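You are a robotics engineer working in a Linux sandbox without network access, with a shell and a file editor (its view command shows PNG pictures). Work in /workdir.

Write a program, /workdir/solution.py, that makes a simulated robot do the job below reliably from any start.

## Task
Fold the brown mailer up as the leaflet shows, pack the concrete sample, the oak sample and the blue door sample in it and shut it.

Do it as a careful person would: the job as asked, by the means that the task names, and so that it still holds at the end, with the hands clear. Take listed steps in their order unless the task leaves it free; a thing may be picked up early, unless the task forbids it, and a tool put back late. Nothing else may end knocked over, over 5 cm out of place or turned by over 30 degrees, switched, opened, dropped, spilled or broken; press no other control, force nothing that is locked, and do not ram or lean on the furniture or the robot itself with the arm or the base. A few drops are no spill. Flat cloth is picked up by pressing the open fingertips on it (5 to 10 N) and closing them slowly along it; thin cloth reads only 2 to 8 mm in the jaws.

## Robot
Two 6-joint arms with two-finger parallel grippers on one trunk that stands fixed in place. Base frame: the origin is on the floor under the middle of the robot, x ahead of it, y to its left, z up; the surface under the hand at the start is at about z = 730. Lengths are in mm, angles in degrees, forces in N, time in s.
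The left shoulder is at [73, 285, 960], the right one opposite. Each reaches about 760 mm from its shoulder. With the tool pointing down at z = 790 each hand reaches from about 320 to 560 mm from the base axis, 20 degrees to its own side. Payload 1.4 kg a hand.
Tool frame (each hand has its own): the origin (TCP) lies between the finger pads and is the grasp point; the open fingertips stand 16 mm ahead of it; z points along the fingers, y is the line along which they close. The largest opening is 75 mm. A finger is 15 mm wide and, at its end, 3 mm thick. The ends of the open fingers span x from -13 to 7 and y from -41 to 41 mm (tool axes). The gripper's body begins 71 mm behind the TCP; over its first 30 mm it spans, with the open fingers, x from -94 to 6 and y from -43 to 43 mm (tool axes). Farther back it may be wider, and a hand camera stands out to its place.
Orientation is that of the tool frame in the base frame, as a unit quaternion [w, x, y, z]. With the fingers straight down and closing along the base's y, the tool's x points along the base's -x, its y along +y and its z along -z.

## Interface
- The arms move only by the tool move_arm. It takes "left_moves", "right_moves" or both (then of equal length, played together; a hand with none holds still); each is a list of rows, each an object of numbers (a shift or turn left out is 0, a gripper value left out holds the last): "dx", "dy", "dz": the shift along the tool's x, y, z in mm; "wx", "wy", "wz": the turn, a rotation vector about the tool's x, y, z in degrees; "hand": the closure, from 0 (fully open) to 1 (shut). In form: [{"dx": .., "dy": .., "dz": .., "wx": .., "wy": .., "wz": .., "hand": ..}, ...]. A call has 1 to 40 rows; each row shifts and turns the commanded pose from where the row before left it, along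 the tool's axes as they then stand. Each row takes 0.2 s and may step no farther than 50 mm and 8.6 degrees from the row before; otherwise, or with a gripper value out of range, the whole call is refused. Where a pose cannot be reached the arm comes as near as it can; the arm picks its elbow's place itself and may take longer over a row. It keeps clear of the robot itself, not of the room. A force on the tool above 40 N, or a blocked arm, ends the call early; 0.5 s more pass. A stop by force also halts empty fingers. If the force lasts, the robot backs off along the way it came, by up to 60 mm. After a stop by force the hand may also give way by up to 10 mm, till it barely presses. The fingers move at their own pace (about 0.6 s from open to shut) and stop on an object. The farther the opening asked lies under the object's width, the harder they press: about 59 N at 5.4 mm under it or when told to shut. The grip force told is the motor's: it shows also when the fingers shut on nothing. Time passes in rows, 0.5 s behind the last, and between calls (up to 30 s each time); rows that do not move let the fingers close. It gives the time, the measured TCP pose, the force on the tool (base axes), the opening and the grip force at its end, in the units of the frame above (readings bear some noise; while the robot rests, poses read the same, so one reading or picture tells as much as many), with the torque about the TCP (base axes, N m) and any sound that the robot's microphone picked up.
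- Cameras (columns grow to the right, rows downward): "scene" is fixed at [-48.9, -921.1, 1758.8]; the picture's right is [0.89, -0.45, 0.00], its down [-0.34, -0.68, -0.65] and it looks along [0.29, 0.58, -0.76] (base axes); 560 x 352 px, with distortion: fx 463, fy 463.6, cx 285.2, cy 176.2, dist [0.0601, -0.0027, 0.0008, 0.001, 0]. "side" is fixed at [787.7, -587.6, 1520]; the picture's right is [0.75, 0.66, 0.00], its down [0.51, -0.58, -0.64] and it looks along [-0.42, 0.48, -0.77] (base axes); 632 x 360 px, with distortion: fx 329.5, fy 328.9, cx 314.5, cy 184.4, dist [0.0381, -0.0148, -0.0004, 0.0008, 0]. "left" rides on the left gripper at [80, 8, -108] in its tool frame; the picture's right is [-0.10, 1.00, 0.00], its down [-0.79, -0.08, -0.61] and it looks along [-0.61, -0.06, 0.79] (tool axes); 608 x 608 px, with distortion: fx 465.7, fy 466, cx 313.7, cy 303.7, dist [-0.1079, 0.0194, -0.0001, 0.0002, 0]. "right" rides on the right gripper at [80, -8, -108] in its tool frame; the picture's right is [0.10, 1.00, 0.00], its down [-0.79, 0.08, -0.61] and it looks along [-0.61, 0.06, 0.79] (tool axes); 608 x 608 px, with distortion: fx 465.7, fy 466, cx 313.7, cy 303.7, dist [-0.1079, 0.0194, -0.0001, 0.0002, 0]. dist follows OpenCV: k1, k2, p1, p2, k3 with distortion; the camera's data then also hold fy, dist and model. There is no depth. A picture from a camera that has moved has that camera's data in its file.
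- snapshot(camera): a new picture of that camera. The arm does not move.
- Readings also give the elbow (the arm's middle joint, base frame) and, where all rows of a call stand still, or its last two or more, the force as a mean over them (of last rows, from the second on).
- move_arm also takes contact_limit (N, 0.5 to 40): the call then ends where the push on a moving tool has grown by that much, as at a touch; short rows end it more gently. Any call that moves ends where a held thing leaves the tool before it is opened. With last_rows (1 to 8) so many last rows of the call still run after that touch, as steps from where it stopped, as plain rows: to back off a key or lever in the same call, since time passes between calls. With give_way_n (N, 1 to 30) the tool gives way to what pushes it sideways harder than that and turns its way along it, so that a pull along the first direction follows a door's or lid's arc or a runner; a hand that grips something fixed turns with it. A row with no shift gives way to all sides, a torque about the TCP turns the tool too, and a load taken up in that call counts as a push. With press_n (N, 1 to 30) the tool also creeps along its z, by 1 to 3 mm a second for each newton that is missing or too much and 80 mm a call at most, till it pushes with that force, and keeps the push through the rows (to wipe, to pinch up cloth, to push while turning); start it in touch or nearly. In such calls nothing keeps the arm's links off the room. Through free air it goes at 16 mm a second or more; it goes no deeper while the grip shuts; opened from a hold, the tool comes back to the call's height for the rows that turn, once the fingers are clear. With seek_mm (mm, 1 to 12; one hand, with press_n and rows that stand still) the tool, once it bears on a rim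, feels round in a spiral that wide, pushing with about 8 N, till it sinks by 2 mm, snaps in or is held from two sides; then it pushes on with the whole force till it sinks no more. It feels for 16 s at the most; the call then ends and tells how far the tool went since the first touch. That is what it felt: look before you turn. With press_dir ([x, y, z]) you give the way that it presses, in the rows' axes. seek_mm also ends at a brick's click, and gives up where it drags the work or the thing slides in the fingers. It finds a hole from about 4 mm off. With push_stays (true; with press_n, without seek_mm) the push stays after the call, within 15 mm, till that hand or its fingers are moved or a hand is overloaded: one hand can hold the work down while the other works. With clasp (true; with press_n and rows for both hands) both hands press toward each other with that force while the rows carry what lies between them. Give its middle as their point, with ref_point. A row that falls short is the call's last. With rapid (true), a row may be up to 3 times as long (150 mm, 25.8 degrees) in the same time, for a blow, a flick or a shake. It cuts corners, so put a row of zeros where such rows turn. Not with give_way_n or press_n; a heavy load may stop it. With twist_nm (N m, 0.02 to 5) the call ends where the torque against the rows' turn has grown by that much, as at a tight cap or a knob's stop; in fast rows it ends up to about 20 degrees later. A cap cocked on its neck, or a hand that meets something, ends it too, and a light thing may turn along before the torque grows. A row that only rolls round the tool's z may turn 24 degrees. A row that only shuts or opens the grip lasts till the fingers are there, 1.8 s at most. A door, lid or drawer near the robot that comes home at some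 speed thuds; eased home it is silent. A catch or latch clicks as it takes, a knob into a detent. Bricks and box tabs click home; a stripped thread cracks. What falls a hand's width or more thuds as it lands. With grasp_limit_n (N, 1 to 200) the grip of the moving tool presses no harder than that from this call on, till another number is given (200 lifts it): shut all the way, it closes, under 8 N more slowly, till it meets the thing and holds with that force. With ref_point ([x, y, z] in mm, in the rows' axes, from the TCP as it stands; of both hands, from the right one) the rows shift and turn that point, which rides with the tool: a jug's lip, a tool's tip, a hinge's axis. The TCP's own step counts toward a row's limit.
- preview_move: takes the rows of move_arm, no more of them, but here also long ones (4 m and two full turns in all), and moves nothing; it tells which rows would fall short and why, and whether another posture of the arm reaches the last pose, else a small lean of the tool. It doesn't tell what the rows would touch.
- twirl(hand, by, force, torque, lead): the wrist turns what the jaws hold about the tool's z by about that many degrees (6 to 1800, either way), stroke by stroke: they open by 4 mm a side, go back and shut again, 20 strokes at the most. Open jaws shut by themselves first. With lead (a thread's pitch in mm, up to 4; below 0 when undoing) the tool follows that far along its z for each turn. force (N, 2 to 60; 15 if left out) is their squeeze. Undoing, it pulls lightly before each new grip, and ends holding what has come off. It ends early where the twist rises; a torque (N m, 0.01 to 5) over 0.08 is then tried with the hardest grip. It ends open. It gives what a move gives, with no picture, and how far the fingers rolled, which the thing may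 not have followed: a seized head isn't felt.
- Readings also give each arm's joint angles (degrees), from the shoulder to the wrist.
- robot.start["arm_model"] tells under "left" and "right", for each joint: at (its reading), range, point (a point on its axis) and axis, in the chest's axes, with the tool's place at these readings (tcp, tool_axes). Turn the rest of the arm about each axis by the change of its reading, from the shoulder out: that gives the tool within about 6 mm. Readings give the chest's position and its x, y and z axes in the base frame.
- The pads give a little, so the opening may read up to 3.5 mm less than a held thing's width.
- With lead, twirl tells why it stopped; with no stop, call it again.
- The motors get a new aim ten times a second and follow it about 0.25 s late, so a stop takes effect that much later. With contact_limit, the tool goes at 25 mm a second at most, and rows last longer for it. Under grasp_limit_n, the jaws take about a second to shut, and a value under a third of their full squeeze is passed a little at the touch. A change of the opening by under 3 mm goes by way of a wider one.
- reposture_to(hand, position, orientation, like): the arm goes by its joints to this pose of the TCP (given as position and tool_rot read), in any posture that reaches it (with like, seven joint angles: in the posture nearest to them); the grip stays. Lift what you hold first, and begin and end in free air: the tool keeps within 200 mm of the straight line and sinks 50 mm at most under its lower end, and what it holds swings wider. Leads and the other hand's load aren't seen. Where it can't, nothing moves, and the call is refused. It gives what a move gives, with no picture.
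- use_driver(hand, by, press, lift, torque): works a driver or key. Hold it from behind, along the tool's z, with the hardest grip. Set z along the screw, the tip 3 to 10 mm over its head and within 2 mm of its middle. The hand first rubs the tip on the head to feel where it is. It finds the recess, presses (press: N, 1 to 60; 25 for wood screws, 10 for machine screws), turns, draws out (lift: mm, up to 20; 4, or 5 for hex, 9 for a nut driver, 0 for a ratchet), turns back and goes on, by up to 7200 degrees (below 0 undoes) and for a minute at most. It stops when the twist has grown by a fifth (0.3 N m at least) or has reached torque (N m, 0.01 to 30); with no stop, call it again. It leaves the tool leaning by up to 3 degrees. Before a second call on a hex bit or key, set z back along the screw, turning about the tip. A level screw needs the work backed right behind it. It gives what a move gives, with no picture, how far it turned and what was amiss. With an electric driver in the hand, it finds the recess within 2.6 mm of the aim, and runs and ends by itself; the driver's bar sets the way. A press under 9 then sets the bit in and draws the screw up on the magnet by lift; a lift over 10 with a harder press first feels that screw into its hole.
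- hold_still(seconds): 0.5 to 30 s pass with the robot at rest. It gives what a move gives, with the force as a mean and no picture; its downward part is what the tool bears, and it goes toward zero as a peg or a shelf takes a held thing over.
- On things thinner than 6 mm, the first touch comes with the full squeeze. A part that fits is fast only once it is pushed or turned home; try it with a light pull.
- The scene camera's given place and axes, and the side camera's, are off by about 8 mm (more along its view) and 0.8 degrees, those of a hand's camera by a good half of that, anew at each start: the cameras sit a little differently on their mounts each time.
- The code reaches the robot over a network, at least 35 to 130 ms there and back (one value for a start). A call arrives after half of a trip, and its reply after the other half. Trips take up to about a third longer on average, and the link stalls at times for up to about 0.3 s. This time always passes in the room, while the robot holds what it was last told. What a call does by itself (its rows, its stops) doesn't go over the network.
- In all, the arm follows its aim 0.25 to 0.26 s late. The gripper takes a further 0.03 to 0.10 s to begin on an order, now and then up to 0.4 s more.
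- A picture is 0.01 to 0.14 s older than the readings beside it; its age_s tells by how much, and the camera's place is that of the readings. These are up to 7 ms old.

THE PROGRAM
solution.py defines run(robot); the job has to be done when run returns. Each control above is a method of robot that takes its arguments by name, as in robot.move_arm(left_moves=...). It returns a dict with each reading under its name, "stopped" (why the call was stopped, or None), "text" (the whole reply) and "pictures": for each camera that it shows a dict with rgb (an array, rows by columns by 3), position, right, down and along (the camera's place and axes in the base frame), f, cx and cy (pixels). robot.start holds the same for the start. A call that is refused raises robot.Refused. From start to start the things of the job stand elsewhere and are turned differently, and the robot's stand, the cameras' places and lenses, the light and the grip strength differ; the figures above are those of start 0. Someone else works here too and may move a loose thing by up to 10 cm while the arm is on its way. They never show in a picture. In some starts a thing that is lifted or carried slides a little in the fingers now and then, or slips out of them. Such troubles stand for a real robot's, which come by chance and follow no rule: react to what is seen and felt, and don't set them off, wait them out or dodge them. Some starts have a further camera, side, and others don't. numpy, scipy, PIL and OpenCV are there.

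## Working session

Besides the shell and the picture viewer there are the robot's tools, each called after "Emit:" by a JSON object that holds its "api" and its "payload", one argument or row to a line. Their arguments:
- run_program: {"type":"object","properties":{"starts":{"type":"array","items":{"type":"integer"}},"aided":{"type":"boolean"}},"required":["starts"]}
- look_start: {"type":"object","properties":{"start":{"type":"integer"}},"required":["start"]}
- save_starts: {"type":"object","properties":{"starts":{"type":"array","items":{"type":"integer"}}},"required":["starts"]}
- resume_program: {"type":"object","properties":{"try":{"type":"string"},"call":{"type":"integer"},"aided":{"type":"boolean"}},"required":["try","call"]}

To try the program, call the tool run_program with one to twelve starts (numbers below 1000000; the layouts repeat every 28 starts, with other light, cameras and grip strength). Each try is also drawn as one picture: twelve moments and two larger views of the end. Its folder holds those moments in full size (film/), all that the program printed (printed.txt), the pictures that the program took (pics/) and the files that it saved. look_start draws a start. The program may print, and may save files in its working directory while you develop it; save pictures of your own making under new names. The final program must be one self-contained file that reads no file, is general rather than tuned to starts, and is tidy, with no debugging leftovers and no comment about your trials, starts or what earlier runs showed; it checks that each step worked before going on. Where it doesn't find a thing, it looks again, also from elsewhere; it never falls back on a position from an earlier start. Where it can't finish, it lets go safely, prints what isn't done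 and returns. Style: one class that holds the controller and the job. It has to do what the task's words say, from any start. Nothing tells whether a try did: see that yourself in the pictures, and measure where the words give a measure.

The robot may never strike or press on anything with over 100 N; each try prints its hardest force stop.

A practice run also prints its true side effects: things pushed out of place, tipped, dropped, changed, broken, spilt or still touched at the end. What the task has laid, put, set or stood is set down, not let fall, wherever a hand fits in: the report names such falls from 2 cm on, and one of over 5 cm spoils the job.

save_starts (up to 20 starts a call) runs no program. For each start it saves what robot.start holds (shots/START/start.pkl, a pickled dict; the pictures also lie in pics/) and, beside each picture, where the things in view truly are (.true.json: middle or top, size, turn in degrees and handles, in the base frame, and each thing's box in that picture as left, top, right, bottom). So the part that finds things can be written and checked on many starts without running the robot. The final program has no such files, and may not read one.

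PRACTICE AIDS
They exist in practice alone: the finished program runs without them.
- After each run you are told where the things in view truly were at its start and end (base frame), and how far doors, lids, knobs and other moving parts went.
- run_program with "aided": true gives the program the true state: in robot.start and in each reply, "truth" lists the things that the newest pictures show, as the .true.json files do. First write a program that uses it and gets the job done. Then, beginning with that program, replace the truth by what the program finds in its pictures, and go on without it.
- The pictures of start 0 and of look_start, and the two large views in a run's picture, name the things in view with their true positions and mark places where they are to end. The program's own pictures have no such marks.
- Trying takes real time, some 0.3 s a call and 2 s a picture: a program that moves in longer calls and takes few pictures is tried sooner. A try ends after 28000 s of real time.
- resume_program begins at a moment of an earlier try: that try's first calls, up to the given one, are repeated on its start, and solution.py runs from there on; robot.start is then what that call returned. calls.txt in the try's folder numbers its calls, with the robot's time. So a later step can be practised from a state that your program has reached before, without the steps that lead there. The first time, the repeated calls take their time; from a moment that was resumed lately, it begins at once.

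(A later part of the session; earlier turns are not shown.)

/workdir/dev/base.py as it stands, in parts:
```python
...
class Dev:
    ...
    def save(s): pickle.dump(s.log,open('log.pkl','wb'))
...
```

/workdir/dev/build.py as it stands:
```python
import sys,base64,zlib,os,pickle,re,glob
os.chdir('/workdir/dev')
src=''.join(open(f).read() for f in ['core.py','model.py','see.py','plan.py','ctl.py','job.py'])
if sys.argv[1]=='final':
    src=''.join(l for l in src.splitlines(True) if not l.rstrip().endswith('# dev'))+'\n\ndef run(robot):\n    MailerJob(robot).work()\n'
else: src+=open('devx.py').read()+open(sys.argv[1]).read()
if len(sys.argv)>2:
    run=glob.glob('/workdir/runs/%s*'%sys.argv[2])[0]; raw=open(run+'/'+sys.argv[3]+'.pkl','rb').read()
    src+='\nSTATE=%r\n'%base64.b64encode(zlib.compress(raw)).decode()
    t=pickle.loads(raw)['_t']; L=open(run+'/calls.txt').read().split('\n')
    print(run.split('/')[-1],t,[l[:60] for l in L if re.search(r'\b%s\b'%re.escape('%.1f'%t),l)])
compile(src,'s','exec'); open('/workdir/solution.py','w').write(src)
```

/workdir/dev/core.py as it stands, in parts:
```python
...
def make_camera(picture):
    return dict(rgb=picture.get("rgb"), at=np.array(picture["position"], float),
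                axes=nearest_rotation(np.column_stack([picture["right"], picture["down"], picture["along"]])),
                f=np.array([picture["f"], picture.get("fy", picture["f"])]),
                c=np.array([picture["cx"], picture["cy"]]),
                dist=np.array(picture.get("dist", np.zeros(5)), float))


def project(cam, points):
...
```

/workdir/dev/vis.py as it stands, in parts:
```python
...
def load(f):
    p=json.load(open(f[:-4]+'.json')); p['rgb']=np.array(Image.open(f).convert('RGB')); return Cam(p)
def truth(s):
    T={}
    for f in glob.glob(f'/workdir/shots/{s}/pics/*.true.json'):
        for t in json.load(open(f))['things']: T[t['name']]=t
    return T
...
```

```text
start 131: the program ran to its end; ended at 1063 s after 601 calls; force stops 0; side effects: none; picture: runs/078_start131/film.png
truly, at the start (base frame, mm): brown mailer middle [431.0, -119.0, 731.0], turned -110.0 degrees; concrete sample middle [376.0, 306.0, 738.0], turned -140.0 degrees; brown mailer inside top [435.0, -120.0, 733.0], turned -110.0 degrees; oak sample middle [504.0, 248.0, 738.0], turned 136.0 degrees; blue door sample middle [634.0, 187.0, 738.0], turned 118.0 degrees; brown mailer front wall middle [339.0, -86.0, 731.0], turned to 0.0 degrees (shut 90.0, open 0.0); spout bush middle [350.0, 425.0, 747.0], turned -90.0 degrees; spout trim ring middle [420.0, 425.0, 736.0], turned -90.0 degrees; brown mailer left front ear middle [383.0, 34.0, 731.0], turned to -0.0 degrees (shut 90.0, open 0.0); brown mailer right front ear middle [297.0, -206.0, 731.0], turned to -0.0 degrees (shut 90.0, open 0.0); soap nozzle middle [511.0, 411.0, 742.0], turned 80.0 degrees; brown mailer left inner wall middle [505.0, 88.0, 731.0], turned to 0.0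 degrees (shut 90.0, open 0.0); swivel spout middle [559.0, 487.0, 842.0], turned 50.0 degrees; soap pump flange middle [370.0, 525.0, 760.0], turned -90.0 degrees; brown mailer left wall top middle [492.0, 51.0, 731.0], turned to 0.0 degrees (shut 90.0, open 0.0); soap pump middle [440.0, 525.0, 778.0], turned -90.0 degrees
truly, at the end (base frame, mm): brown mailer middle [385.0, -42.0, 731.0], turned -90.0 degrees; concrete sample middle [381.0, -102.0, 741.0], turned -86.0 degrees; brown mailer inside top [389.0, -42.0, 733.0], turned -90.0 degrees; oak sample middle [383.0, 17.0, 741.0], turned 87.0 degrees; blue door sample middle [383.0, -43.0, 741.0], turned 89.0 degrees; brown mailer left wall top middle [386.0, 58.0, 805.0], turned to 82.1 degrees (shut 90.0, open 0.0); brown mailer left front ear middle [350.0, 58.0, 768.0], turned to 89.5 degrees (shut 90.0, open 0.0); brown mailer left lid wing middle [387.0, 50.0, 775.0], turned to 89.6 degrees (shut 90.0, open 0.0); brown mailer right wall top middle [385.0, -142.0, 805.0], turned to 84.0 degrees (shut 90.0, open 0.0); brown mailer left outer wall middle [386.0, 62.0, 768.0], turned to 89.7 degrees (shut 90.0, open 0.0); brown mailer left inner wall middle [386.0, 54.0, 769.0], turned to 97.3 degrees (shut 90.0, open 0.0); brown mailer lid middle [386.0, -42.0, 802.0], turned to 91.2 degrees (shut 90.0, open 0.0); brown mailer left back ear middle [419.0, 58.0, 766.0], turned to 89.6 degrees (shut 90.0, open 0.0); brown mailer right front ear middle [348.0, -142.0, 768.0], turned to 89.5 degrees (shut 90.0, open 0.0); brown mailer front wall middle [321.0, -42.0, 768.0], turned to 86.2 degrees (shut 90.0, open 0.0); brown mailer tuck flap middle [326.0, -42.0, 767.0], turned to 88.4 degrees (shut 90.0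, open 0.0)
truly, parts that move: brown mailer front wall turns from 90 (shut) to 0 (open) degrees: 0 at the start, 0 to 146.2 on the way, 86.2 at the end; brown mailer left front ear turns from 90 (shut) to 0 (open) degrees: -0 at the start, -26.7 to 150.1 on the way, 89.5 at the end; brown mailer right front ear turns from 90 (shut) to 0 (open) degrees: -0 at the start, -26.7 to 151.7 on the way, 89.5 at the end; brown mailer left inner wall turns from 90 (shut) to 0 (open) degrees: 0 at the start, 0 to 110.8 on the way, 97.3 at the end; brown mailer left wall top turns from 90 (shut) to 0 (open) degrees: 0 at the start, -0.9 to 98 on the way, 82.1 at the end; brown mailer right inner wall turns from 90 (shut) to 0 (open) degrees: 0 at the start, 0 to 110.5 on the way, 95.4 at the end; brown mailer right wall top turns from 90 (shut) to 0 (open) degrees: 0 at the start, -0.1 to 99 on the way, 84 at the end; brown mailer right outer wall turns from 90 (shut) to 0 (open) degrees: -0 at the start, -0.8 to 90.3 on the way, 89.7 at the end
The mailer is folded, packed and shut.
t1063 {'Lfe': 90, 'Li': 97, 'Lt': 82, 'Ri': 95, 'Rt': 84, 'Rfe': 90, 'Ro': 90, 'Rbe': 90, 'front': 86, 'Lo': 90, 'Lbe': 90, 'back': 91, 'Lw': 90, 'lid': 91, 'Rw': 92, 'tuck': 88}

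start 133: the program ran to its end; ended at 1103 s after 639 calls; force stops 1, the hardest at 40 N; side effects: none; picture: runs/078_start133/film.png
truly, at the start (base frame, mm): brown mailer middle [475.0, -92.0, 731.0], turned -134.0 degrees; concrete sample middle [354.0, 264.0, 738.0], turned -168.0 degrees; brown mailer inside top [478.0, -94.0, 733.0], turned -134.0 degrees; oak sample middle [621.0, 198.0, 738.0], turned -32.0 degrees; blue door sample middle [478.0, 176.0, 738.0], turned -69.0 degrees; brown mailer right front ear middle [317.0, -115.0, 731.0], turned to -0.0 degrees (shut 90.0, open 0.0); brown mailer front wall middle [405.0, -23.0, 731.0], turned to 0.0 degrees (shut 90.0, open 0.0); brown mailer right outer wall middle [377.0, -192.0, 731.0], turned to -0.0 degrees (shut 90.0, open 0.0); brown mailer right wall top middle [349.0, -220.0, 731.0], turned to 0.0 degrees (shut 90.0, open 0.0); brown mailer right inner wall middle [322.0, -248.0, 731.0], turned to 0.0 degrees (shut 90.0, open 0.0); spout bush middle [350.0, 425.0, 747.0], turned -90.0 degrees; brown mailer left front ear middle [495.0, 67.0, 731.0], turned to -0.0 degrees (shut 90.0, open 0.0); brown mailer right back ear middle [455.0, -251.0, 731.0], turned to 0.0 degrees (shut 90.0, open 0.0); spout trim ring middle [420.0, 425.0, 736.0], turned -90.0 degrees; brown mailer back wall middle [545.0, -160.0, 731.0], turned to -0.0 degrees (shut 90.0, open 0.0); soap nozzle middle [511.0, 411.0, 742.0], turned 80.0 degrees
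truly, at the end (base frame, mm): brown mailer middle [392.0, -44.0, 731.0], turned -91.0 degrees; concrete sample middle [388.0, -106.0, 741.0], turned -87.0 degrees; brown mailer inside top [396.0, -44.0, 733.0], turned -91.0 degrees; oak sample middle [388.0, 16.0, 741.0], turned -96.0 degrees; blue door sample middle [388.0, -45.0, 741.0], turned -91.0 degrees; brown mailer left wall top middle [394.0, 56.0, 805.0], turned to 83.8 degrees (shut 90.0, open 0.0); brown mailer left front ear middle [358.0, 56.0, 768.0], turned to 89.5 degrees (shut 90.0, open 0.0); brown mailer right wall top middle [391.0, -144.0, 805.0], turned to 84.3 degrees (shut 90.0, open 0.0); brown mailer left lid wing middle [395.0, 47.0, 775.0], turned to 91.5 degrees (shut 90.0, open 0.0); brown mailer left outer wall middle [394.0, 59.0, 768.0], turned to 89.7 degrees (shut 90.0, open 0.0); brown mailer left inner wall middle [394.0, 52.0, 769.0], turned to 95.6 degrees (shut 90.0, open 0.0); brown mailer lid middle [393.0, -44.0, 802.0], turned to 91.2 degrees (shut 90.0, open 0.0); brown mailer right front ear middle [355.0, -144.0, 768.0], turned to 89.5 degrees (shut 90.0, open 0.0); brown mailer left back ear middle [427.0, 55.0, 766.0], turned to 89.6 degrees (shut 90.0, open 0.0); brown mailer right outer wall middle [391.0, -148.0, 768.0], turned to 89.7 degrees (shut 90.0, open 0.0); brown mailer right lid wing middle [392.0, -135.0, 775.0], turned to 92.2 degrees (shut 90.0, open 0.0)
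truly, parts that move: brown mailer right front ear turns from 90 (shut) to 0 (open) degrees: -0 at the start, -28.8 to 152.9 on the way, 89.5 at the end; brown mailer front wall turns from 90 (shut) to 0 (open) degrees: 0 at the start, 0 to 147.5 on the way, 86.4 at the end; brown mailer right outer wall turns from 90 (shut) to 0 (open) degrees: -0 at the start, -0.5 to 90.3 on the way, 89.7 at the end; brown mailer right wall top turns from 90 (shut) to 0 (open) degrees: 0 at the start, -0.1 to 99 on the way, 84.3 at the end; brown mailer right inner wall turns from 90 (shut) to 0 (open) degrees: 0 at the start, 0 to 110.7 on the way, 95.1 at the end; brown mailer left front ear turns from 90 (shut) to 0 (open) degrees: -0 at the start, -28.8 to 148.3 on the way, 89.5 at the end; brown mailer right back ear turns from 90 (shut) to 0 (open) degrees: 0 at the start, -1.3 to 153.7 on the way, 89.6 at the end; brown mailer back wall turns from 90 (shut) to 0 (open) degrees: -0 at the start, -0 to 91.1 on the way, 91 at the end
While I tried to move the mailer: stopped in row 29 (left hand): the force on the tool passed its limit at 40 N (the readings are from after the stop); the commanded pose is now the measured one
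While I tried to pack the samples: the fingers missed the concrete sample
The mailer is folded, packed and shut.
t1103 {'Lfe': 90, 'front': 86, 'Ri': 95, 'Rt': 84, 'Ro': 90, 'Lo': 90, 'Lt': 84, 'Rbe': 90, 'Rfe': 90, 'Rw': 92, 'back': 91, 'Lbe': 90, 'Li': 96, 'lid': 91, 'tuck': 88, 'Lw': 92}

start 134: the program ran to its end; ended at 1078 s after 626 calls; force stops 0; side effects: none; picture: runs/078_start134/film.png
truly, at the start (base frame, mm): brown mailer middle [412.0, -156.0, 731.0], turned -141.0 degrees; concrete sample middle [260.0, 51.0, 738.0], turned -126.0 degrees; brown mailer inside top [415.0, -160.0, 733.0], turned -141.0 degrees; oak sample middle [255.0, 200.0, 738.0], turned -137.0 degrees; blue door sample middle [487.0, 205.0, 738.0], turned 34.0 degrees; brown mailer front wall middle [350.0, -81.0, 731.0], turned to 0.0 degrees (shut 90.0, open 0.0); brown mailer right outer wall middle [304.0, -245.0, 731.0], turned to 0.0 degrees (shut 90.0, open 0.0); brown mailer right front ear middle [252.0, -162.0, 731.0], turned to -0.0 degrees (shut 90.0, open 0.0); swivel spout middle [409.0, 387.0, 842.0], turned 50.0 degrees; brown mailer back wall middle [474.0, -233.0, 731.0], turned to -0.0 degrees (shut 90.0, open 0.0); soap nozzle middle [361.0, 311.0, 742.0], turned 80.0 degrees; brown mailer right wall top middle [273.0, -270.0, 731.0], turned to 0.0 degrees (shut 90.0, open 0.0); brown mailer right back ear middle [374.0, -312.0, 731.0], turned to 0.0 degrees (shut 90.0, open 0.0); spout trim ring middle [270.0, 325.0, 736.0], turned -90.0 degrees; brown mailer left front ear middle [450.0, -1.0, 731.0], turned to -0.0 degrees (shut 90.0, open 0.0); brown mailer left outer wall middle [521.0, -68.0, 731.0], turned to 0.0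 degrees (shut 90.0, open 0.0)
truly, at the end (base frame, mm): brown mailer middle [398.0, -43.0, 731.0], turned -89.0 degrees; concrete sample middle [398.0, -102.0, 741.0], turned -86.0 degrees; brown mailer inside top [402.0, -43.0, 733.0], turned -89.0 degrees; oak sample middle [396.0, 16.0, 741.0], turned -93.0 degrees; blue door sample middle [395.0, -45.0, 741.0], turned 91.0 degrees; brown mailer left wall top middle [397.0, 57.0, 805.0], turned to 82.0 degrees (shut 90.0, open 0.0); brown mailer left front ear middle [360.0, 56.0, 768.0], turned to 89.5 degrees (shut 90.0, open 0.0); brown mailer right wall top middle [400.0, -143.0, 805.0], turned to 83.5 degrees (shut 90.0, open 0.0); brown mailer left lid wing middle [398.0, 49.0, 775.0], turned to 89.2 degrees (shut 90.0, open 0.0); brown mailer left outer wall middle [396.0, 60.0, 768.0], turned to 89.7 degrees (shut 90.0, open 0.0); brown mailer left inner wall middle [397.0, 53.0, 769.0], turned to 97.4 degrees (shut 90.0, open 0.0); brown mailer lid middle [398.0, -43.0, 802.0], turned to 91.2 degrees (shut 90.0, open 0.0); brown mailer right front ear middle [363.0, -144.0, 768.0], turned to 89.5 degrees (shut 90.0, open 0.0); swivel spout middle [409.0, 387.0, 842.0], turned 50.0 degrees; brown mailer left back ear middle [430.0, 57.0, 766.0], turned to 89.6 degrees (shut 90.0, open 0.0); brown mailer front wall middle [334.0, -44.0, 768.0], turned to 86.3 degrees (shut 90.0, open 0.0)
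truly, parts that move: brown mailer front wall turns from 90 (shut) to 0 (open) degrees: 0 at the start, -0.1 to 146.4 on the way, 86.3 at the end; brown mailer right outer wall turns from 90 (shut) to 0 (open) degrees: 0 at the start, -0.1 to 90.4 on the way, 89.6 at the end; brown mailer right front ear turns from 90 (shut) to 0 (open) degrees: -0 at the start, -27.1 to 149.9 on the way, 89.5 at the end; brown mailer back wall turns from 90 (shut) to 0 (open) degrees: -0 at the start, -0 to 91.1 on the way, 91 at the end; brown mailer right wall top turns from 90 (shut) to 0 (open) degrees: 0 at the start, 0 to 97.6 on the way, 83.5 at the end; brown mailer right back ear turns from 90 (shut) to 0 (open) degrees: 0 at the start, -1.3 to 155.5 on the way, 89.6 at the end; brown mailer left front ear turns from 90 (shut) to 0 (open) degrees: -0 at the start, -27.1 to 148.8 on the way, 89.5 at the end; brown mailer left outer wall turns from 90 (shut) to 0 (open) degrees: 0 at the start, -0.1 to 90.3 on the way, 89.7 at the end
The mailer is folded, packed and shut.
t1078 {'front': 86, 'Ro': 90, 'Rfe': 90, 'back': 91, 'Rt': 84, 'Rbe': 90, 'Lfe': 90, 'Lo': 90, 'Ri': 96, 'Lbe': 90, 'Lt': 82, 'Rw': 91, 'Li': 97, 'Lw': 89, 'lid': 91, 'tuck': 88}

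start 135: the program ran to its end; ended at 1074 s after 628 calls; force stops 0; side effects: none; picture: runs/078_start135/film.png
truly, at the start (base frame, mm): brown mailer middle [404.0, -186.0, 731.0], turned -155.0 degrees; concrete sample middle [251.0, 102.0, 738.0], turned -29.0 degrees; brown mailer inside top [406.0, -190.0, 733.0], turned -155.0 degrees; oak sample middle [550.0, 175.0, 738.0], turned -23.0 degrees; blue door sample middle [396.0, 81.0, 738.0], turned -168.0 degrees; spout bush middle [250.0, 275.0, 747.0], turned -90.0 degrees; spout trim ring middle [320.0, 275.0, 736.0], turned -90.0 degrees; soap nozzle middle [411.0, 261.0, 742.0], turned 80.0 degrees; swivel spout middle [459.0, 337.0, 842.0], turned 50.0 degrees; brown mailer right front ear middle [248.0, -153.0, 731.0], turned to -0.0 degrees (shut 90.0, open 0.0); brown mailer right outer wall middle [278.0, -245.0, 731.0], turned to -0.0 degrees (shut 90.0, open 0.0); brown mailer front wall middle [363.0, -97.0, 731.0], turned to 0.0 degrees (shut 90.0, open 0.0); soap pump middle [340.0, 375.0, 778.0], turned -90.0 degrees; brown mailer right wall top middle [242.0, -262.0, 731.0], turned to 0.0 degrees (shut 90.0, open 0.0); brown mailer left front ear middle [479.0, -44.0, 731.0], turned to -0.0 degrees (shut 90.0, open 0.0); soap pump flange middle [270.0, 375.0, 760.0], turned -90.0 degrees
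truly, at the end (base frame, mm): brown mailer middle [387.0, -44.0, 731.0], turned -90.0 degrees; concrete sample middle [387.0, -102.0, 741.0], turned 95.0 degrees; brown mailer inside top [391.0, -44.0, 733.0], turned -90.0 degrees; oak sample middle [388.0, 17.0, 741.0], turned -94.0 degrees; blue door sample middle [386.0, -43.0, 741.0], turned -90.0 degrees; brown mailer left wall top middle [387.0, 56.0, 805.0], turned to 82.3 degrees (shut 90.0, open 0.0); brown mailer left front ear middle [351.0, 56.0, 768.0], turned to 89.5 degrees (shut 90.0, open 0.0); brown mailer right wall top middle [388.0, -145.0, 805.0], turned to 82.4 degrees (shut 90.0, open 0.0); brown mailer left lid wing middle [388.0, 48.0, 775.0], turned to 89.2 degrees (shut 90.0, open 0.0); brown mailer left outer wall middle [387.0, 59.0, 768.0], turned to 89.7 degrees (shut 90.0, open 0.0); brown mailer left inner wall middle [387.0, 52.0, 769.0], turned to 97.1 degrees (shut 90.0, open 0.0); swivel spout middle [459.0, 337.0, 842.0], turned 50.0 degrees; spout bush middle [250.0, 275.0, 747.0], turned -90.0 degrees; brown mailer lid middle [388.0, -44.0, 802.0], turned to 91.2 degrees (shut 90.0, open 0.0); brown mailer right front ear middle [351.0, -145.0, 768.0], turned to 89.5 degrees (shut 90.0, open 0.0); brown mailer left back ear middle [420.0, 56.0, 766.0], turned to 89.6 degrees (shut 90.0, open 0.0)
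truly, parts that move: brown mailer right front ear turns from 90 (shut) to 0 (open) degrees: -0 at the start, -23.1 to 150.7 on the way, 89.5 at the end; brown mailer right outer wall turns from 90 (shut) to 0 (open) degrees: -0 at the start, -0.1 to 90.4 on the way, 89.7 at the end; brown mailer front wall turns from 90 (shut) to 0 (open) degrees: 0 at the start, -0.1 to 145 on the way, 86.1 at the end; brown mailer right wall top turns from 90 (shut) to 0 (open) degrees: 0 at the start, -0.1 to 97.6 on the way, 82.4 at the end; brown mailer left front ear turns from 90 (shut) to 0 (open) degrees: -0 at the start, -23.1 to 148.3 on the way, 89.5 at the end; brown mailer right back ear turns from 90 (shut) to 0 (open) degrees: 0 at the start, -1.2 to 153.7 on the way, 89.6 at the end; brown mailer right inner wall turns from 90 (shut) to 0 (open) degrees: 0 at the start, 0 to 112.7 on the way, 97 at the end; brown mailer right lid wing turns from 90 (shut) to 0 (open) degrees: 0 at the start, 0 to 172 on the way, 89.7 at the end
The mailer is folded, packed and shut.
t1073 {'front': 86, 'Lfe': 90, 'Rt': 82, 'Rbe': 90, 'Ro': 90, 'Ri': 97, 'Rw': 90, 'Rfe': 90, 'back': 91, 'Lo': 90, 'Lt': 82, 'Li': 97, 'Lbe': 90, 'lid': 91, 'Lw': 89, 'tuck': 88}
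```

```bash
cd /workdir; for s in 129 133; do echo == $s; grep -n -B7 -A1 "despite_trouble" runs/078_start$s/log.txt | head -9 | cut -c1-150; done; for s in 130 133; do echo == $s;  grep -B4 -A1 "STOP.*force" runs/078_start$s/log.txt | cut -c1-190; done; for s in 123 128 130; do echo == $s;  grep -B2 -A1 "STOP.*left the" runs/078_start$s/log.txt | cut -c1-110; grep "inside" runs/078_start$s/log.txt | tail -1; done; grep -A4 " nudge " runs/078_start123/log.txt | cut -c1-150; grep " aside " runs/078_start123/log.txt; grep inside runs/078_start124/log.txt | tail -1
```

```text
== 129
403-782    pack>find_samples>watch_from l(-105 382 263) e(-1 -1 0) F(-0 -1 -0) w75  
404-782 SAMPLES | concrete 0,-1/-0 0.91 0.26 0.00 | oak 0,0/0 0.79 0.44 0.24 | blue 1,0/-0 0.79 0.35 0.00
405-788    grasp>close_look>fly l(-70 263 86) e(-0 -1 1) F(1 -0 2) w69  
406-788 close concrete [359.  212.  163.5] 0,-1/-0 0.80
407-789    transfer>grasp l(-31 251 30) e(-2 -1 0) F(-2 1 1) w69  
408-790    transfer>grasp l(-29 251 7) e(-1 -1 1) F(-0 1 1) w69  
409-792    transfer>grasp l(-30 251 6) e(-1 -1 0) F(-1 -0 -0) w0  
410:793    pack>despite_trouble l(-30 251 6) e(-1 -1 0) F(1 -0 -1) w52  
411:794    pack>despite_trouble l(-29 253 106) e(-1 1 -0) F(-1 -0 -2) w52  
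== 133
409-797    pack>find_samples>watch_from l(-97 379 263) e(-0 -2 1) F(1 -0 0) w75  
410-797 SAMPLES | concrete -1,3/1 0.84 0.28 0.09 | oak 0,1/-2 0.78 0.32 0.15 | blue 0,3/0 0.72 0.32 0.03
411-803    grasp>close_look>fly l(-68 263 86) e(0 0 0) F(0 0 2) w69  
412-803 close concrete [359.5 210.  163.5] 2,1/-0 0.70
413-804    transfer>grasp l(-26 251 29) e(-2 0 -1) F(-2 0 1) w69  
414-806    transfer>grasp l(-18 250 8) e(6 -1 2) F(-0 -1 2) w69  
415-807    transfer>grasp l(-23 251 6) e(2 -0 -0) F(1 -0 1) w0  
416:808    pack>despite_trouble l(-23 251 6) e(1 0 -0) F(0 -0 -1) w52  
417:810    pack>despite_trouble l(-25 252 106) e(-1 1 -0) F(0 1 -1) w52  
== 130
130 slide [ 348.3 -137.4  -25.5] 29 35 [array([-20.,  20.,   5.]), array([200.,   0.,   5.])]
134    drag>press_on>fly l(-34 25 61) e(-2 -3 -2) F(-2 2 0) w0 box(-1 -3 0)  
137    drag>press_on>fly r(190 -6 64) e(-2 -1 -0) F(0 1 0) w0  
139    slide_blank>drag>press_on l(-25 20 1) e(-5 0 -4) F(0 -0 11) w0 r(197 -0 2) e(-3 -0 -2) F(-1 -1 15) w0  
145 STOP stopped in row 31 (right hand): the force on the tool passed its limit at 40 N (the readings are from after the stop); the commanded pose is now the measured one
147    slide_blank>drag l(34 87 3) e(-0 -0 0) F(-2 0 0) w0 r(83 -122 5) e(2 0 0) F(0 1 4) w0 box(-17 24 -42) Rbe=1 Rw=1 
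== 133
144 slide [ 348.7 -107.1  -43.6] 27 27 [array([0., 0., 5.]), array([240.,  60.,   5.])]
147    drag>press_on>fly l(-14 2 64) e(1 -1 1) F(-5 1 1) w0 box(0 0 1)  
150    drag>press_on>fly r(232 46 61) e(2 -0 -1) F(-2 -3 1) w0  
152    slide_blank>drag>press_on l(-4 -1 3) e(-4 -1 -2) F(1 0 18) w0 r(238 58 2) e(-2 -2 -3) F(-1 -3 15) w0  
158 STOP stopped in row 29 (left hand): the force on the tool passed its limit at 40 N (the readings are from after the stop); the commanded pose is now the measured one
160    slide_blank>drag l(34 44 7) e(1 0 0) F(2 -1 1) w0 r(178 -151 5) e(1 0 1) F(-1 -1 3) w0 box(21 26 -35) Lbe=0 
== 123
883    transfer>grasp l(66 256 6) e(0 0 0) F(-0 -0 1) w69  
884    transfer>grasp l(66 256 6) e(0 1 0) F(-1 1 1) w47  
888 STOP stopped in row 16 (left hand): the held thing left the tool; the commanded pose is now the measured o
889    put_in>transfer l(-9 116 120) e(-0 1 -0) F(2 -2 -0) w0  
943 inside con[ -1. -63.  11.]/3/0 oak[ 0. 58. 11.]/-4/0 blu[-2. -3. 11.]/0/0
== 128
823    transfer>grasp l(170 233 7) e(0 -0 1) F(0 0 1) w69  
825    transfer>grasp l(170 233 7) e(0 -0 1) F(0 -0 1) w47  
830 STOP stopped in row 21 (left hand): the held thing left the tool; the commanded pose is now the measured o
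830    put_in>transfer l(-2 80 122) e(1 0 1) F(0 -1 0) w0  
906 inside con[  1. -59.  11.]/5/0 oak[ 3. 61. 11.]/-5/0 blu[ 2.  0. 11.]/0/0
== 130
879    transfer>grasp l(166 228 7) e(1 -0 1) F(-0 0 2) w69  
880    transfer>grasp l(166 227 7) e(1 -0 1) F(-2 1 2) w47  
882 STOP stopped in row 8 (left hand): the held thing left the tool; the commanded pose is now the measured on
883    put_in>transfer l(68 225 50) e(0 -1 0) F(-0 0 0) w0  
944 inside con[ -5. -60.  11.]/3/0 oak[ 6. 63. 11.]/-6/0 blu[ 3.  1. 11.]/0/0
98 nudge blue [705.  124.5 131.2] [-41.4 -36.3   0. ] [np.float64(27.50242318851868), np.float64(27.84249162955768)]
104    drag>press_on>fly l(61 377 47) e(-2 1 0) F(-4 -2 1) w0  
106    nudge>drag>press_on l(101 384 2) e(-3 -0 -2) F(2 2 1) w0  
108    set_aside>nudge>drag l(77 318 3) e(0 1 -1) F(-0 0 1) w0  
110    nudge>drag>lift_off l(41 309 41) e(-1 -0 1) F(4 1 -2) w0  
62 aside oak [562.5 198.   36. ] 19 (0, 28, 0) [552.  190.  -12.6]
82 aside concrete [395. 246. 114.] 17 (180, 14, 9) [ 360.   210.  -196.7]
125 aside blue [654.  78. 129.] 14 (180, 42, 0) [ 456.   210.  -192.8]
929 inside con[  4. -61.  11.]/5/0 oak[ 2. 58. 11.]/-5/0 blu[ 0. -2. 11.]/0/0
```

```bash
cd /workdir/dev; cat > c.py <<'E'
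exec(open('core.py').read()); exec(open('model.py').read())
import pickle,json,sys,vis
from PIL import Image,ImageDraw
def top(cam,x0,x1,y0,y1,res):
    xs=np.arange(x1,x0,-res); ys=np.arange(y1,y0,-res)
    P=np.stack([*np.meshgrid(xs,ys,indexing='ij'),np.full((len(xs),len(ys)),730.)],-1)
    px=project(cam,P).astype(np.float32)
    return cv2.remap(cam['rgb'],px[...,0],px[...,1],cv2.INTER_LINEAR)
x0,x1,y0,y1,res=-200,950,-900,600,2.2
st=pickle.load(open('../shots/20/start.pkl','rb')); print(list(st['pictures']), st['left_position'], st['right_position'])
im=Image.fromarray(top(make_camera(st['pictures']['scene']),x0,x1,y0,y1,res)); d=ImageDraw.Draw(im)
f=lambda x,y:((y1-y)/res,(x1-x)/res)
for x in range(0,901,200): d.line([f(x,y0),f(x,y1)],fill=(255,255,255) if x==400 else (120,120,120))
for y in range(-600,501,300): d.line([f(x0,y),f(x1,y)],fill=(255,255,255) if y==0 else (120,120,120))
W=Image.new('RGB',(im.size[0]+840,530)); W.paste(im,(0,0)); W.paste(Image.fromarray(st['pictures']['scene']['rgb']).resize((840,528)),(im.size[0],0)); W.save('/tmp/a.png')
for k,t in vis.truth(20).items():
    if 'mailer ' not in k: print(k,t.get('centre',t.get('top')),t.get('size'),t.get('yaw'))
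print(); 
for k,t in vis.truth(23).items():
    if 'mailer ' not in k: print(k,t.get('centre',t.get('top')),t.get('size'),t.get('yaw'))
E
python c.py; ls /workdir/runs | grep -E "start(20|48|76)$"
```

```text
['scene', 'right', 'left', 'side'] [404.2, 370.1, 939.1] [365.0, -380.5, 942.9]
brown mailer [250.0, -352.0, 731.0] [206.0, 123.0, 3.0] 139.0
concrete sample [272.0, 1.0, 738.0] [48.0, 75.0, 16.0] -116.0
oak sample [385.0, -35.0, 738.0] [48.0, 75.0, 16.0] -144.0
blue door sample [409.0, -147.0, 738.0] [48.0, 75.0, 16.0] 61.0
soap pump flange [491.0, 180.0, 760.0] [40.0, 40.0, 44.0] -135.0
spout bush [407.0, 124.0, 747.0] [34.0, 34.0, 35.0] -135.0
soap pump [541.0, 131.0, 778.0] [25.0, 25.0, 79.0] -135.0

brown mailer [404.0, -186.0, 731.0] [206.0, 123.0, 3.0] -155.0
concrete sample [251.0, 102.0, 738.0] [48.0, 75.0, 16.0] -29.0
oak sample [550.0, 175.0, 738.0] [48.0, 75.0, 16.0] -23.0
blue door sample [396.0, 81.0, 738.0] [48.0, 75.0, 16.0] -168.0
spout bush [250.0, 275.0, 747.0] [34.0, 34.0, 35.0] -90.0
spout trim ring [320.0, 275.0, 736.0] [42.0, 42.0, 13.0] -90.0
soap nozzle [411.0, 261.0, 742.0] [25.0, 68.0, 24.0] 80.0
swivel spout [459.0, 337.0, 842.0] [25.0, 134.0, 216.0] 50.0
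068_start48
070_start20
```

View /tmp/a.png

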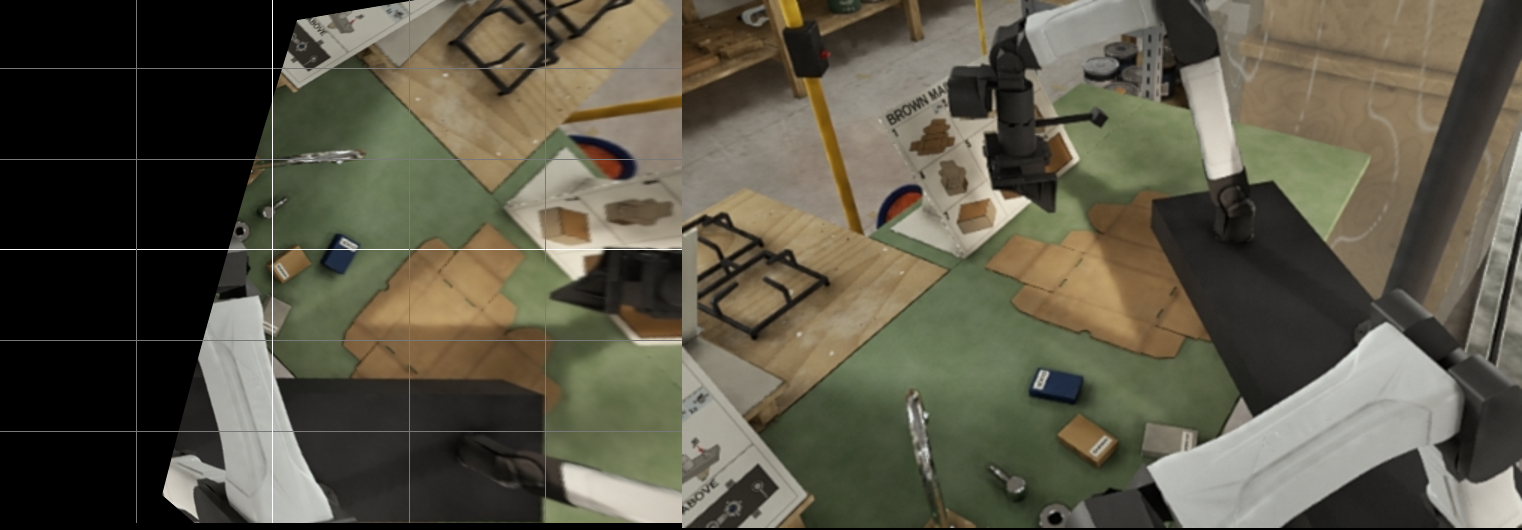

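```bash
cd /workdir/dev; python build.py final; cp ../solution.py final_b.py; awk 'length>120' ../solution.py | wc -l; grep -c "dev\b" ../solution.py; wc -l ../solution.py
```

```text
0
0
1866 ../solution.py
```

Emit:
{"api": "run_program", "payload": {
  "starts": [136,137,138,139,140,141,142,143,144,145,146,147]
}}

```text
start 136: the program ran to its end; ended at 1067 s after 616 calls; force stops 0; side effects: none; picture: runs/079_start136/film.png
truly, at the start (base frame, mm): brown mailer middle [351.0, -189.0, 731.0], turned -125.0 degrees; concrete sample middle [359.0, 166.0, 738.0], turned 85.0 degrees; brown mailer inside top [354.0, -191.0, 733.0], turned -125.0 degrees; oak sample middle [511.0, 124.0, 738.0], turned -42.0 degrees; blue door sample middle [333.0, 278.0, 738.0], turned -90.0 degrees; brown mailer front wall middle [271.0, -132.0, 731.0], turned to 0.0 degrees (shut 90.0, open 0.0); brown mailer left front ear middle [346.0, -29.0, 731.0], turned to -0.0 degrees (shut 90.0, open 0.0); brown mailer left outer wall middle [432.0, -74.0, 731.0], turned to 0.0 degrees (shut 90.0, open 0.0); brown mailer left wall top middle [455.0, -42.0, 731.0], turned to 0.0 degrees (shut 90.0, open 0.0); brown mailer left inner wall middle [478.0, -10.0, 731.0], turned to 0.0 degrees (shut 90.0, open 0.0); brown mailer back wall middle [431.0, -245.0, 731.0], turned to -0.0 degrees (shut 90.0, open 0.0); brown mailer right front ear middle [199.0, -237.0, 731.0], turned to -0.0 degrees (shut 90.0, open 0.0); brown mailer left back ear middle [504.0, -140.0, 731.0], turned to 0.0 degrees (shut 90.0, open 0.0); brown mailer right outer wall middle [270.0, -303.0, 731.0], turned to -0.0 degrees (shut 90.0, open 0.0); brown mailer right wall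 top middle [247.0, -335.0, 731.0], turned to 0.0 degrees (shut 90.0, open 0.0); brown mailer right back ear middle [356.0, -349.0, 731.0], turned to 0.0 degrees (shut 90.0, open 0.0)
truly, at the end (base frame, mm): brown mailer middle [395.0, -42.0, 731.0], turned -90.0 degrees; concrete sample middle [396.0, -100.0, 741.0], turned 94.0 degrees; brown mailer inside top [399.0, -42.0, 733.0], turned -90.0 degrees; oak sample middle [396.0, 18.0, 741.0], turned -95.0 degrees; blue door sample middle [394.0, -40.0, 741.0], turned -90.0 degrees; brown mailer left wall top middle [395.0, 59.0, 805.0], turned to 82.2 degrees (shut 90.0, open 0.0); brown mailer left front ear middle [358.0, 59.0, 769.0], turned to 89.5 degrees (shut 90.0, open 0.0); brown mailer left lid wing middle [396.0, 51.0, 775.0], turned to 89.2 degrees (shut 90.0, open 0.0); brown mailer right wall top middle [395.0, -142.0, 805.0], turned to 83.7 degrees (shut 90.0, open 0.0); brown mailer left outer wall middle [395.0, 62.0, 768.0], turned to 89.7 degrees (shut 90.0, open 0.0); brown mailer left inner wall middle [395.0, 55.0, 769.0], turned to 97.1 degrees (shut 90.0, open 0.0); brown mailer lid middle [395.0, -42.0, 802.0], turned to 91.2 degrees (shut 90.0, open 0.0); brown mailer left back ear middle [428.0, 59.0, 766.0], turned to 89.6 degrees (shut 90.0, open 0.0); brown mailer right front ear middle [359.0, -142.0, 769.0], turned to 89.5 degrees (shut 90.0, open 0.0); brown mailer front wall middle [331.0, -42.0, 768.0], turned to 85.9 degrees (shut 90.0, open 0.0); brown mailer tuck flap middle [336.0, -42.0, 767.0], turned to 88.4 degrees (shut 90.0, open 0.0)
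truly, parts that move: brown mailer front wall turns from 90 (shut) to 0 (open) degrees: 0 at the start, 0 to 144.6 on the way, 85.9 at the end; brown mailer left front ear turns from 90 (shut) to 0 (open) degrees: -0 at the start, -22 to 146.6 on the way, 89.5 at the end; brown mailer left outer wall turns from 90 (shut) to 0 (open) degrees: 0 at the start, -0.1 to 90.3 on the way, 89.7 at the end; brown mailer left wall top turns from 90 (shut) to 0 (open) degrees: 0 at the start, -0.9 to 94.9 on the way, 82.2 at the end; brown mailer left inner wall turns from 90 (shut) to 0 (open) degrees: 0 at the start, 0 to 111.7 on the way, 97.1 at the end; brown mailer back wall turns from 90 (shut) to 0 (open) degrees: -0 at the start, -0 to 91.1 on the way, 91 at the end; brown mailer right front ear turns from 90 (shut) to 0 (open) degrees: -0 at the start, -22 to 149.5 on the way, 89.5 at the end; brown mailer left back ear turns from 90 (shut) to 0 (open) degrees: 0 at the start, -3.4 to 153.1 on the way, 89.6 at the end
While I tried to move the samples out of the blank's way: the fingers missed the oak sample
The mailer is folded, packed and shut.

start 137: the program ran to its end; ended at 723 s after 393 calls; force stops 0; side effects: none; picture: runs/079_start137/film.png
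truly, at the start (base frame, mm): brown mailer middle [409.0, -272.0, 731.0], turned -156.0 degrees; concrete sample middle [289.0, 223.0, 738.0], turned 34.0 degrees; brown mailer inside top [410.0, -276.0, 733.0], turned -156.0 degrees; oak sample middle [318.0, 38.0, 738.0], turned -122.0 degrees; blue door sample middle [454.0, 40.0, 738.0], turned -79.0 degrees; brown mailer right front ear middle [253.0, -236.0, 731.0], turned to -0.0 degrees (shut 90.0, open 0.0); brown mailer front wall middle [369.0, -183.0, 731.0], turned to 0.0 degrees (shut 90.0, open 0.0); brown mailer right outer wall middle [281.0, -329.0, 731.0], turned to -0.0 degrees (shut 90.0, open 0.0); brown mailer right wall top middle [244.0, -346.0, 731.0], turned to 0.0 degrees (shut 90.0, open 0.0); brown mailer right inner wall middle [208.0, -361.0, 731.0], turned to 0.0 degrees (shut 90.0, open 0.0); brown mailer left front ear middle [486.0, -132.0, 731.0], turned to -0.0 degrees (shut 90.0, open 0.0); brown mailer right back ear middle [331.0, -413.0, 731.0], turned to 0.0 degrees (shut 90.0, open 0.0); brown mailer back wall middle [448.0, -362.0, 731.0], turned to -0.0 degrees (shut 90.0, open 0.0); brown mailer left outer wall middle [536.0, -216.0, 731.0], turned to 0.0 degrees (shut 90.0, open 0.0); spout bush middle [250.0, 375.0, 747.0], turned -90.0 degrees; spout trim ring middle [320.0, 375.0, 736.0], turned -90.0 degrees
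truly, at the end (base frame, mm): brown mailer middle [439.0, -126.0, 731.0], turned -91.0 degrees; concrete sample middle [289.0, 223.0, 738.0], turned 34.0 degrees; brown mailer inside top [443.0, -126.0, 733.0], turned -91.0 degrees; oak sample middle [551.0, 199.0, 738.0], turned -102.0 degrees; blue door sample middle [456.0, 219.0, 738.0], turned -102.0 degrees; brown mailer tuck flap middle [512.0, -127.0, 955.0], turned to 11.8 degrees (shut 90.0, open 0.0); brown mailer right lid wing middle [515.0, -246.0, 863.0], turned to -0.0 degrees (shut 90.0, open 0.0); brown mailer right front ear middle [402.0, -227.0, 768.0], turned to 86.5 degrees (shut 90.0, open 0.0); brown mailer left lid wing middle [518.0, -8.0, 863.0], turned to 0.0 degrees (shut 90.0, open 0.0); brown mailer lid middle [517.0, -127.0, 863.0], turned to 10.8 degrees (shut 90.0, open 0.0); brown mailer front wall middle [375.0, -125.0, 768.0], turned to 86.2 degrees (shut 90.0, open 0.0); brown mailer right inner wall middle [437.0, -344.0, 741.0], turned to 14.6 degrees (shut 90.0, open 0.0); brown mailer right back ear middle [479.0, -226.0, 772.0], turned to 90.7 degrees (shut 90.0, open 0.0); brown mailer left front ear middle [404.0, -23.0, 768.0], turned to 85.0 degrees (shut 90.0, open 0.0); brown mailer left inner wall middle [441.0, 91.0, 742.0], turned to 15.3 degrees (shut 90.0, open 0.0); brown mailer right wall top middle [437.0, -306.0, 732.0], turned to 0.7 degrees (shut 90.0, open 0.0)
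truly, parts that move: brown mailer right front ear turns from 90 (shut) to 0 (open) degrees: -0 at the start, -27.9 to 149.5 on the way, 86.5 at the end; brown mailer front wall turns from 90 (shut) to 0 (open) degrees: 0 at the start, -0.1 to 147 on the way, 86.2 at the end; brown mailer right outer wall turns from 90 (shut) to 0 (open) degrees: -0 at the start, -0.1 to 0.4 on the way, 0.2 at the end; brown mailer right wall top turns from 90 (shut) to 0 (open) degrees: 0 at the start, -0.2 to 12 on the way, 0.7 at the end; brown mailer right inner wall turns from 90 (shut) to 0 (open) degrees: 0 at the start, -0.1 to 36.8 on the way, 14.6 at the end; brown mailer left front ear turns from 90 (shut) to 0 (open) degrees: -0 at the start, -27.9 to 148.9 on the way, 85 at the end; brown mailer right back ear turns from 90 (shut) to 0 (open) degrees: 0 at the start, -1.3 to 155.9 on the way, 90.7 at the end; brown mailer back wall turns from 90 (shut) to 0 (open) degrees: -0 at the start, -0.1 to 85.4 on the way, 78.1 at the end
While I tried to roll the right side wall: a pose was out of reach
While I tried to roll the right side wall: a pose was out of reach
While I tried to roll the right side wall: a pose was out of reach
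Stopped: I could not roll the right side wall. Not done: folding the mailer, packing the samples, shutting the mailer.

start 138: the program ran to its end; ended at 1077 s after 586 calls; force stops 0; side effects: none; picture: runs/079_start138/film.png
truly, at the start (base frame, mm): brown mailer middle [552.0, -143.0, 731.0], turned 121.0 degrees; concrete sample middle [390.0, 152.0, 738.0], turned 87.0 degrees; brown mailer inside top [548.0, -145.0, 733.0], turned 121.0 degrees; oak sample middle [463.0, 336.0, 738.0], turned 80.0 degrees; blue door sample middle [572.0, 264.0, 738.0], turned 74.0 degrees; brown mailer right lid wing middle [324.0, -139.0, 731.0], turned to 0.0 degrees (shut 90.0, open 0.0); soap pump flange middle [370.0, 525.0, 760.0], turned -90.0 degrees; spout bush middle [350.0, 425.0, 747.0], turned -90.0 degrees; brown mailer right back ear middle [404.0, -82.0, 731.0], turned to 0.0 degrees (shut 90.0, open 0.0); soap pump middle [440.0, 525.0, 778.0], turned -90.0 degrees; brown mailer lid middle [385.0, -242.0, 731.0], turned to 0.0 degrees (shut 90.0, open 0.0); brown mailer tuck flap middle [305.0, -289.0, 731.0], turned to -0.0 degrees (shut 90.0, open 0.0); brown mailer back wall middle [467.0, -193.0, 731.0], turned to -0.0 degrees (shut 90.0, open 0.0); spout trim ring middle [420.0, 425.0, 736.0], turned -90.0 degrees; brown mailer right outer wall middle [481.0, -22.0, 731.0], turned to 0.0 degrees (shut 90.0, open 0.0); brown mailer right wall top middle [460.0, 12.0, 731.0], turned to 0.0 degrees (shut 90.0, open 0.0)
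truly, at the end (base frame, mm): brown mailer middle [399.0, -39.0, 731.0], turned -89.0 degrees; concrete sample middle [396.0, -99.0, 741.0], turned 96.0 degrees; brown mailer inside top [403.0, -39.0, 733.0], turned -89.0 degrees; oak sample middle [399.0, 23.0, 741.0], turned 86.0 degrees; blue door sample middle [396.0, -40.0, 741.0], turned 92.0 degrees; brown mailer left wall top middle [398.0, 61.0, 805.0], turned to 83.6 degrees (shut 90.0, open 0.0); brown mailer left front ear middle [362.0, 61.0, 768.0], turned to 89.5 degrees (shut 90.0, open 0.0); brown mailer right wall top middle [400.0, -139.0, 805.0], turned to 84.1 degrees (shut 90.0, open 0.0); brown mailer left lid wing middle [399.0, 54.0, 775.0], turned to 89.2 degrees (shut 90.0, open 0.0); brown mailer left outer wall middle [398.0, 65.0, 768.0], turned to 89.7 degrees (shut 90.0, open 0.0); brown mailer left inner wall middle [398.0, 58.0, 769.0], turned to 95.8 degrees (shut 90.0, open 0.0); brown mailer lid middle [399.0, -39.0, 802.0], turned to 91.2 degrees (shut 90.0, open 0.0); brown mailer right front ear middle [364.0, -139.0, 768.0], turned to 89.5 degrees (shut 90.0, open 0.0); brown mailer front wall middle [335.0, -39.0, 768.0], turned to 86.5 degrees (shut 90.0, open 0.0); brown mailer left back ear middle [431.0, 62.0, 766.0], turned to 89.6 degrees (shut 90.0, open 0.0); brown mailer tuck flap middle [340.0, -39.0, 767.0], turned to 88.4 degrees (shut 90.0, open 0.0)
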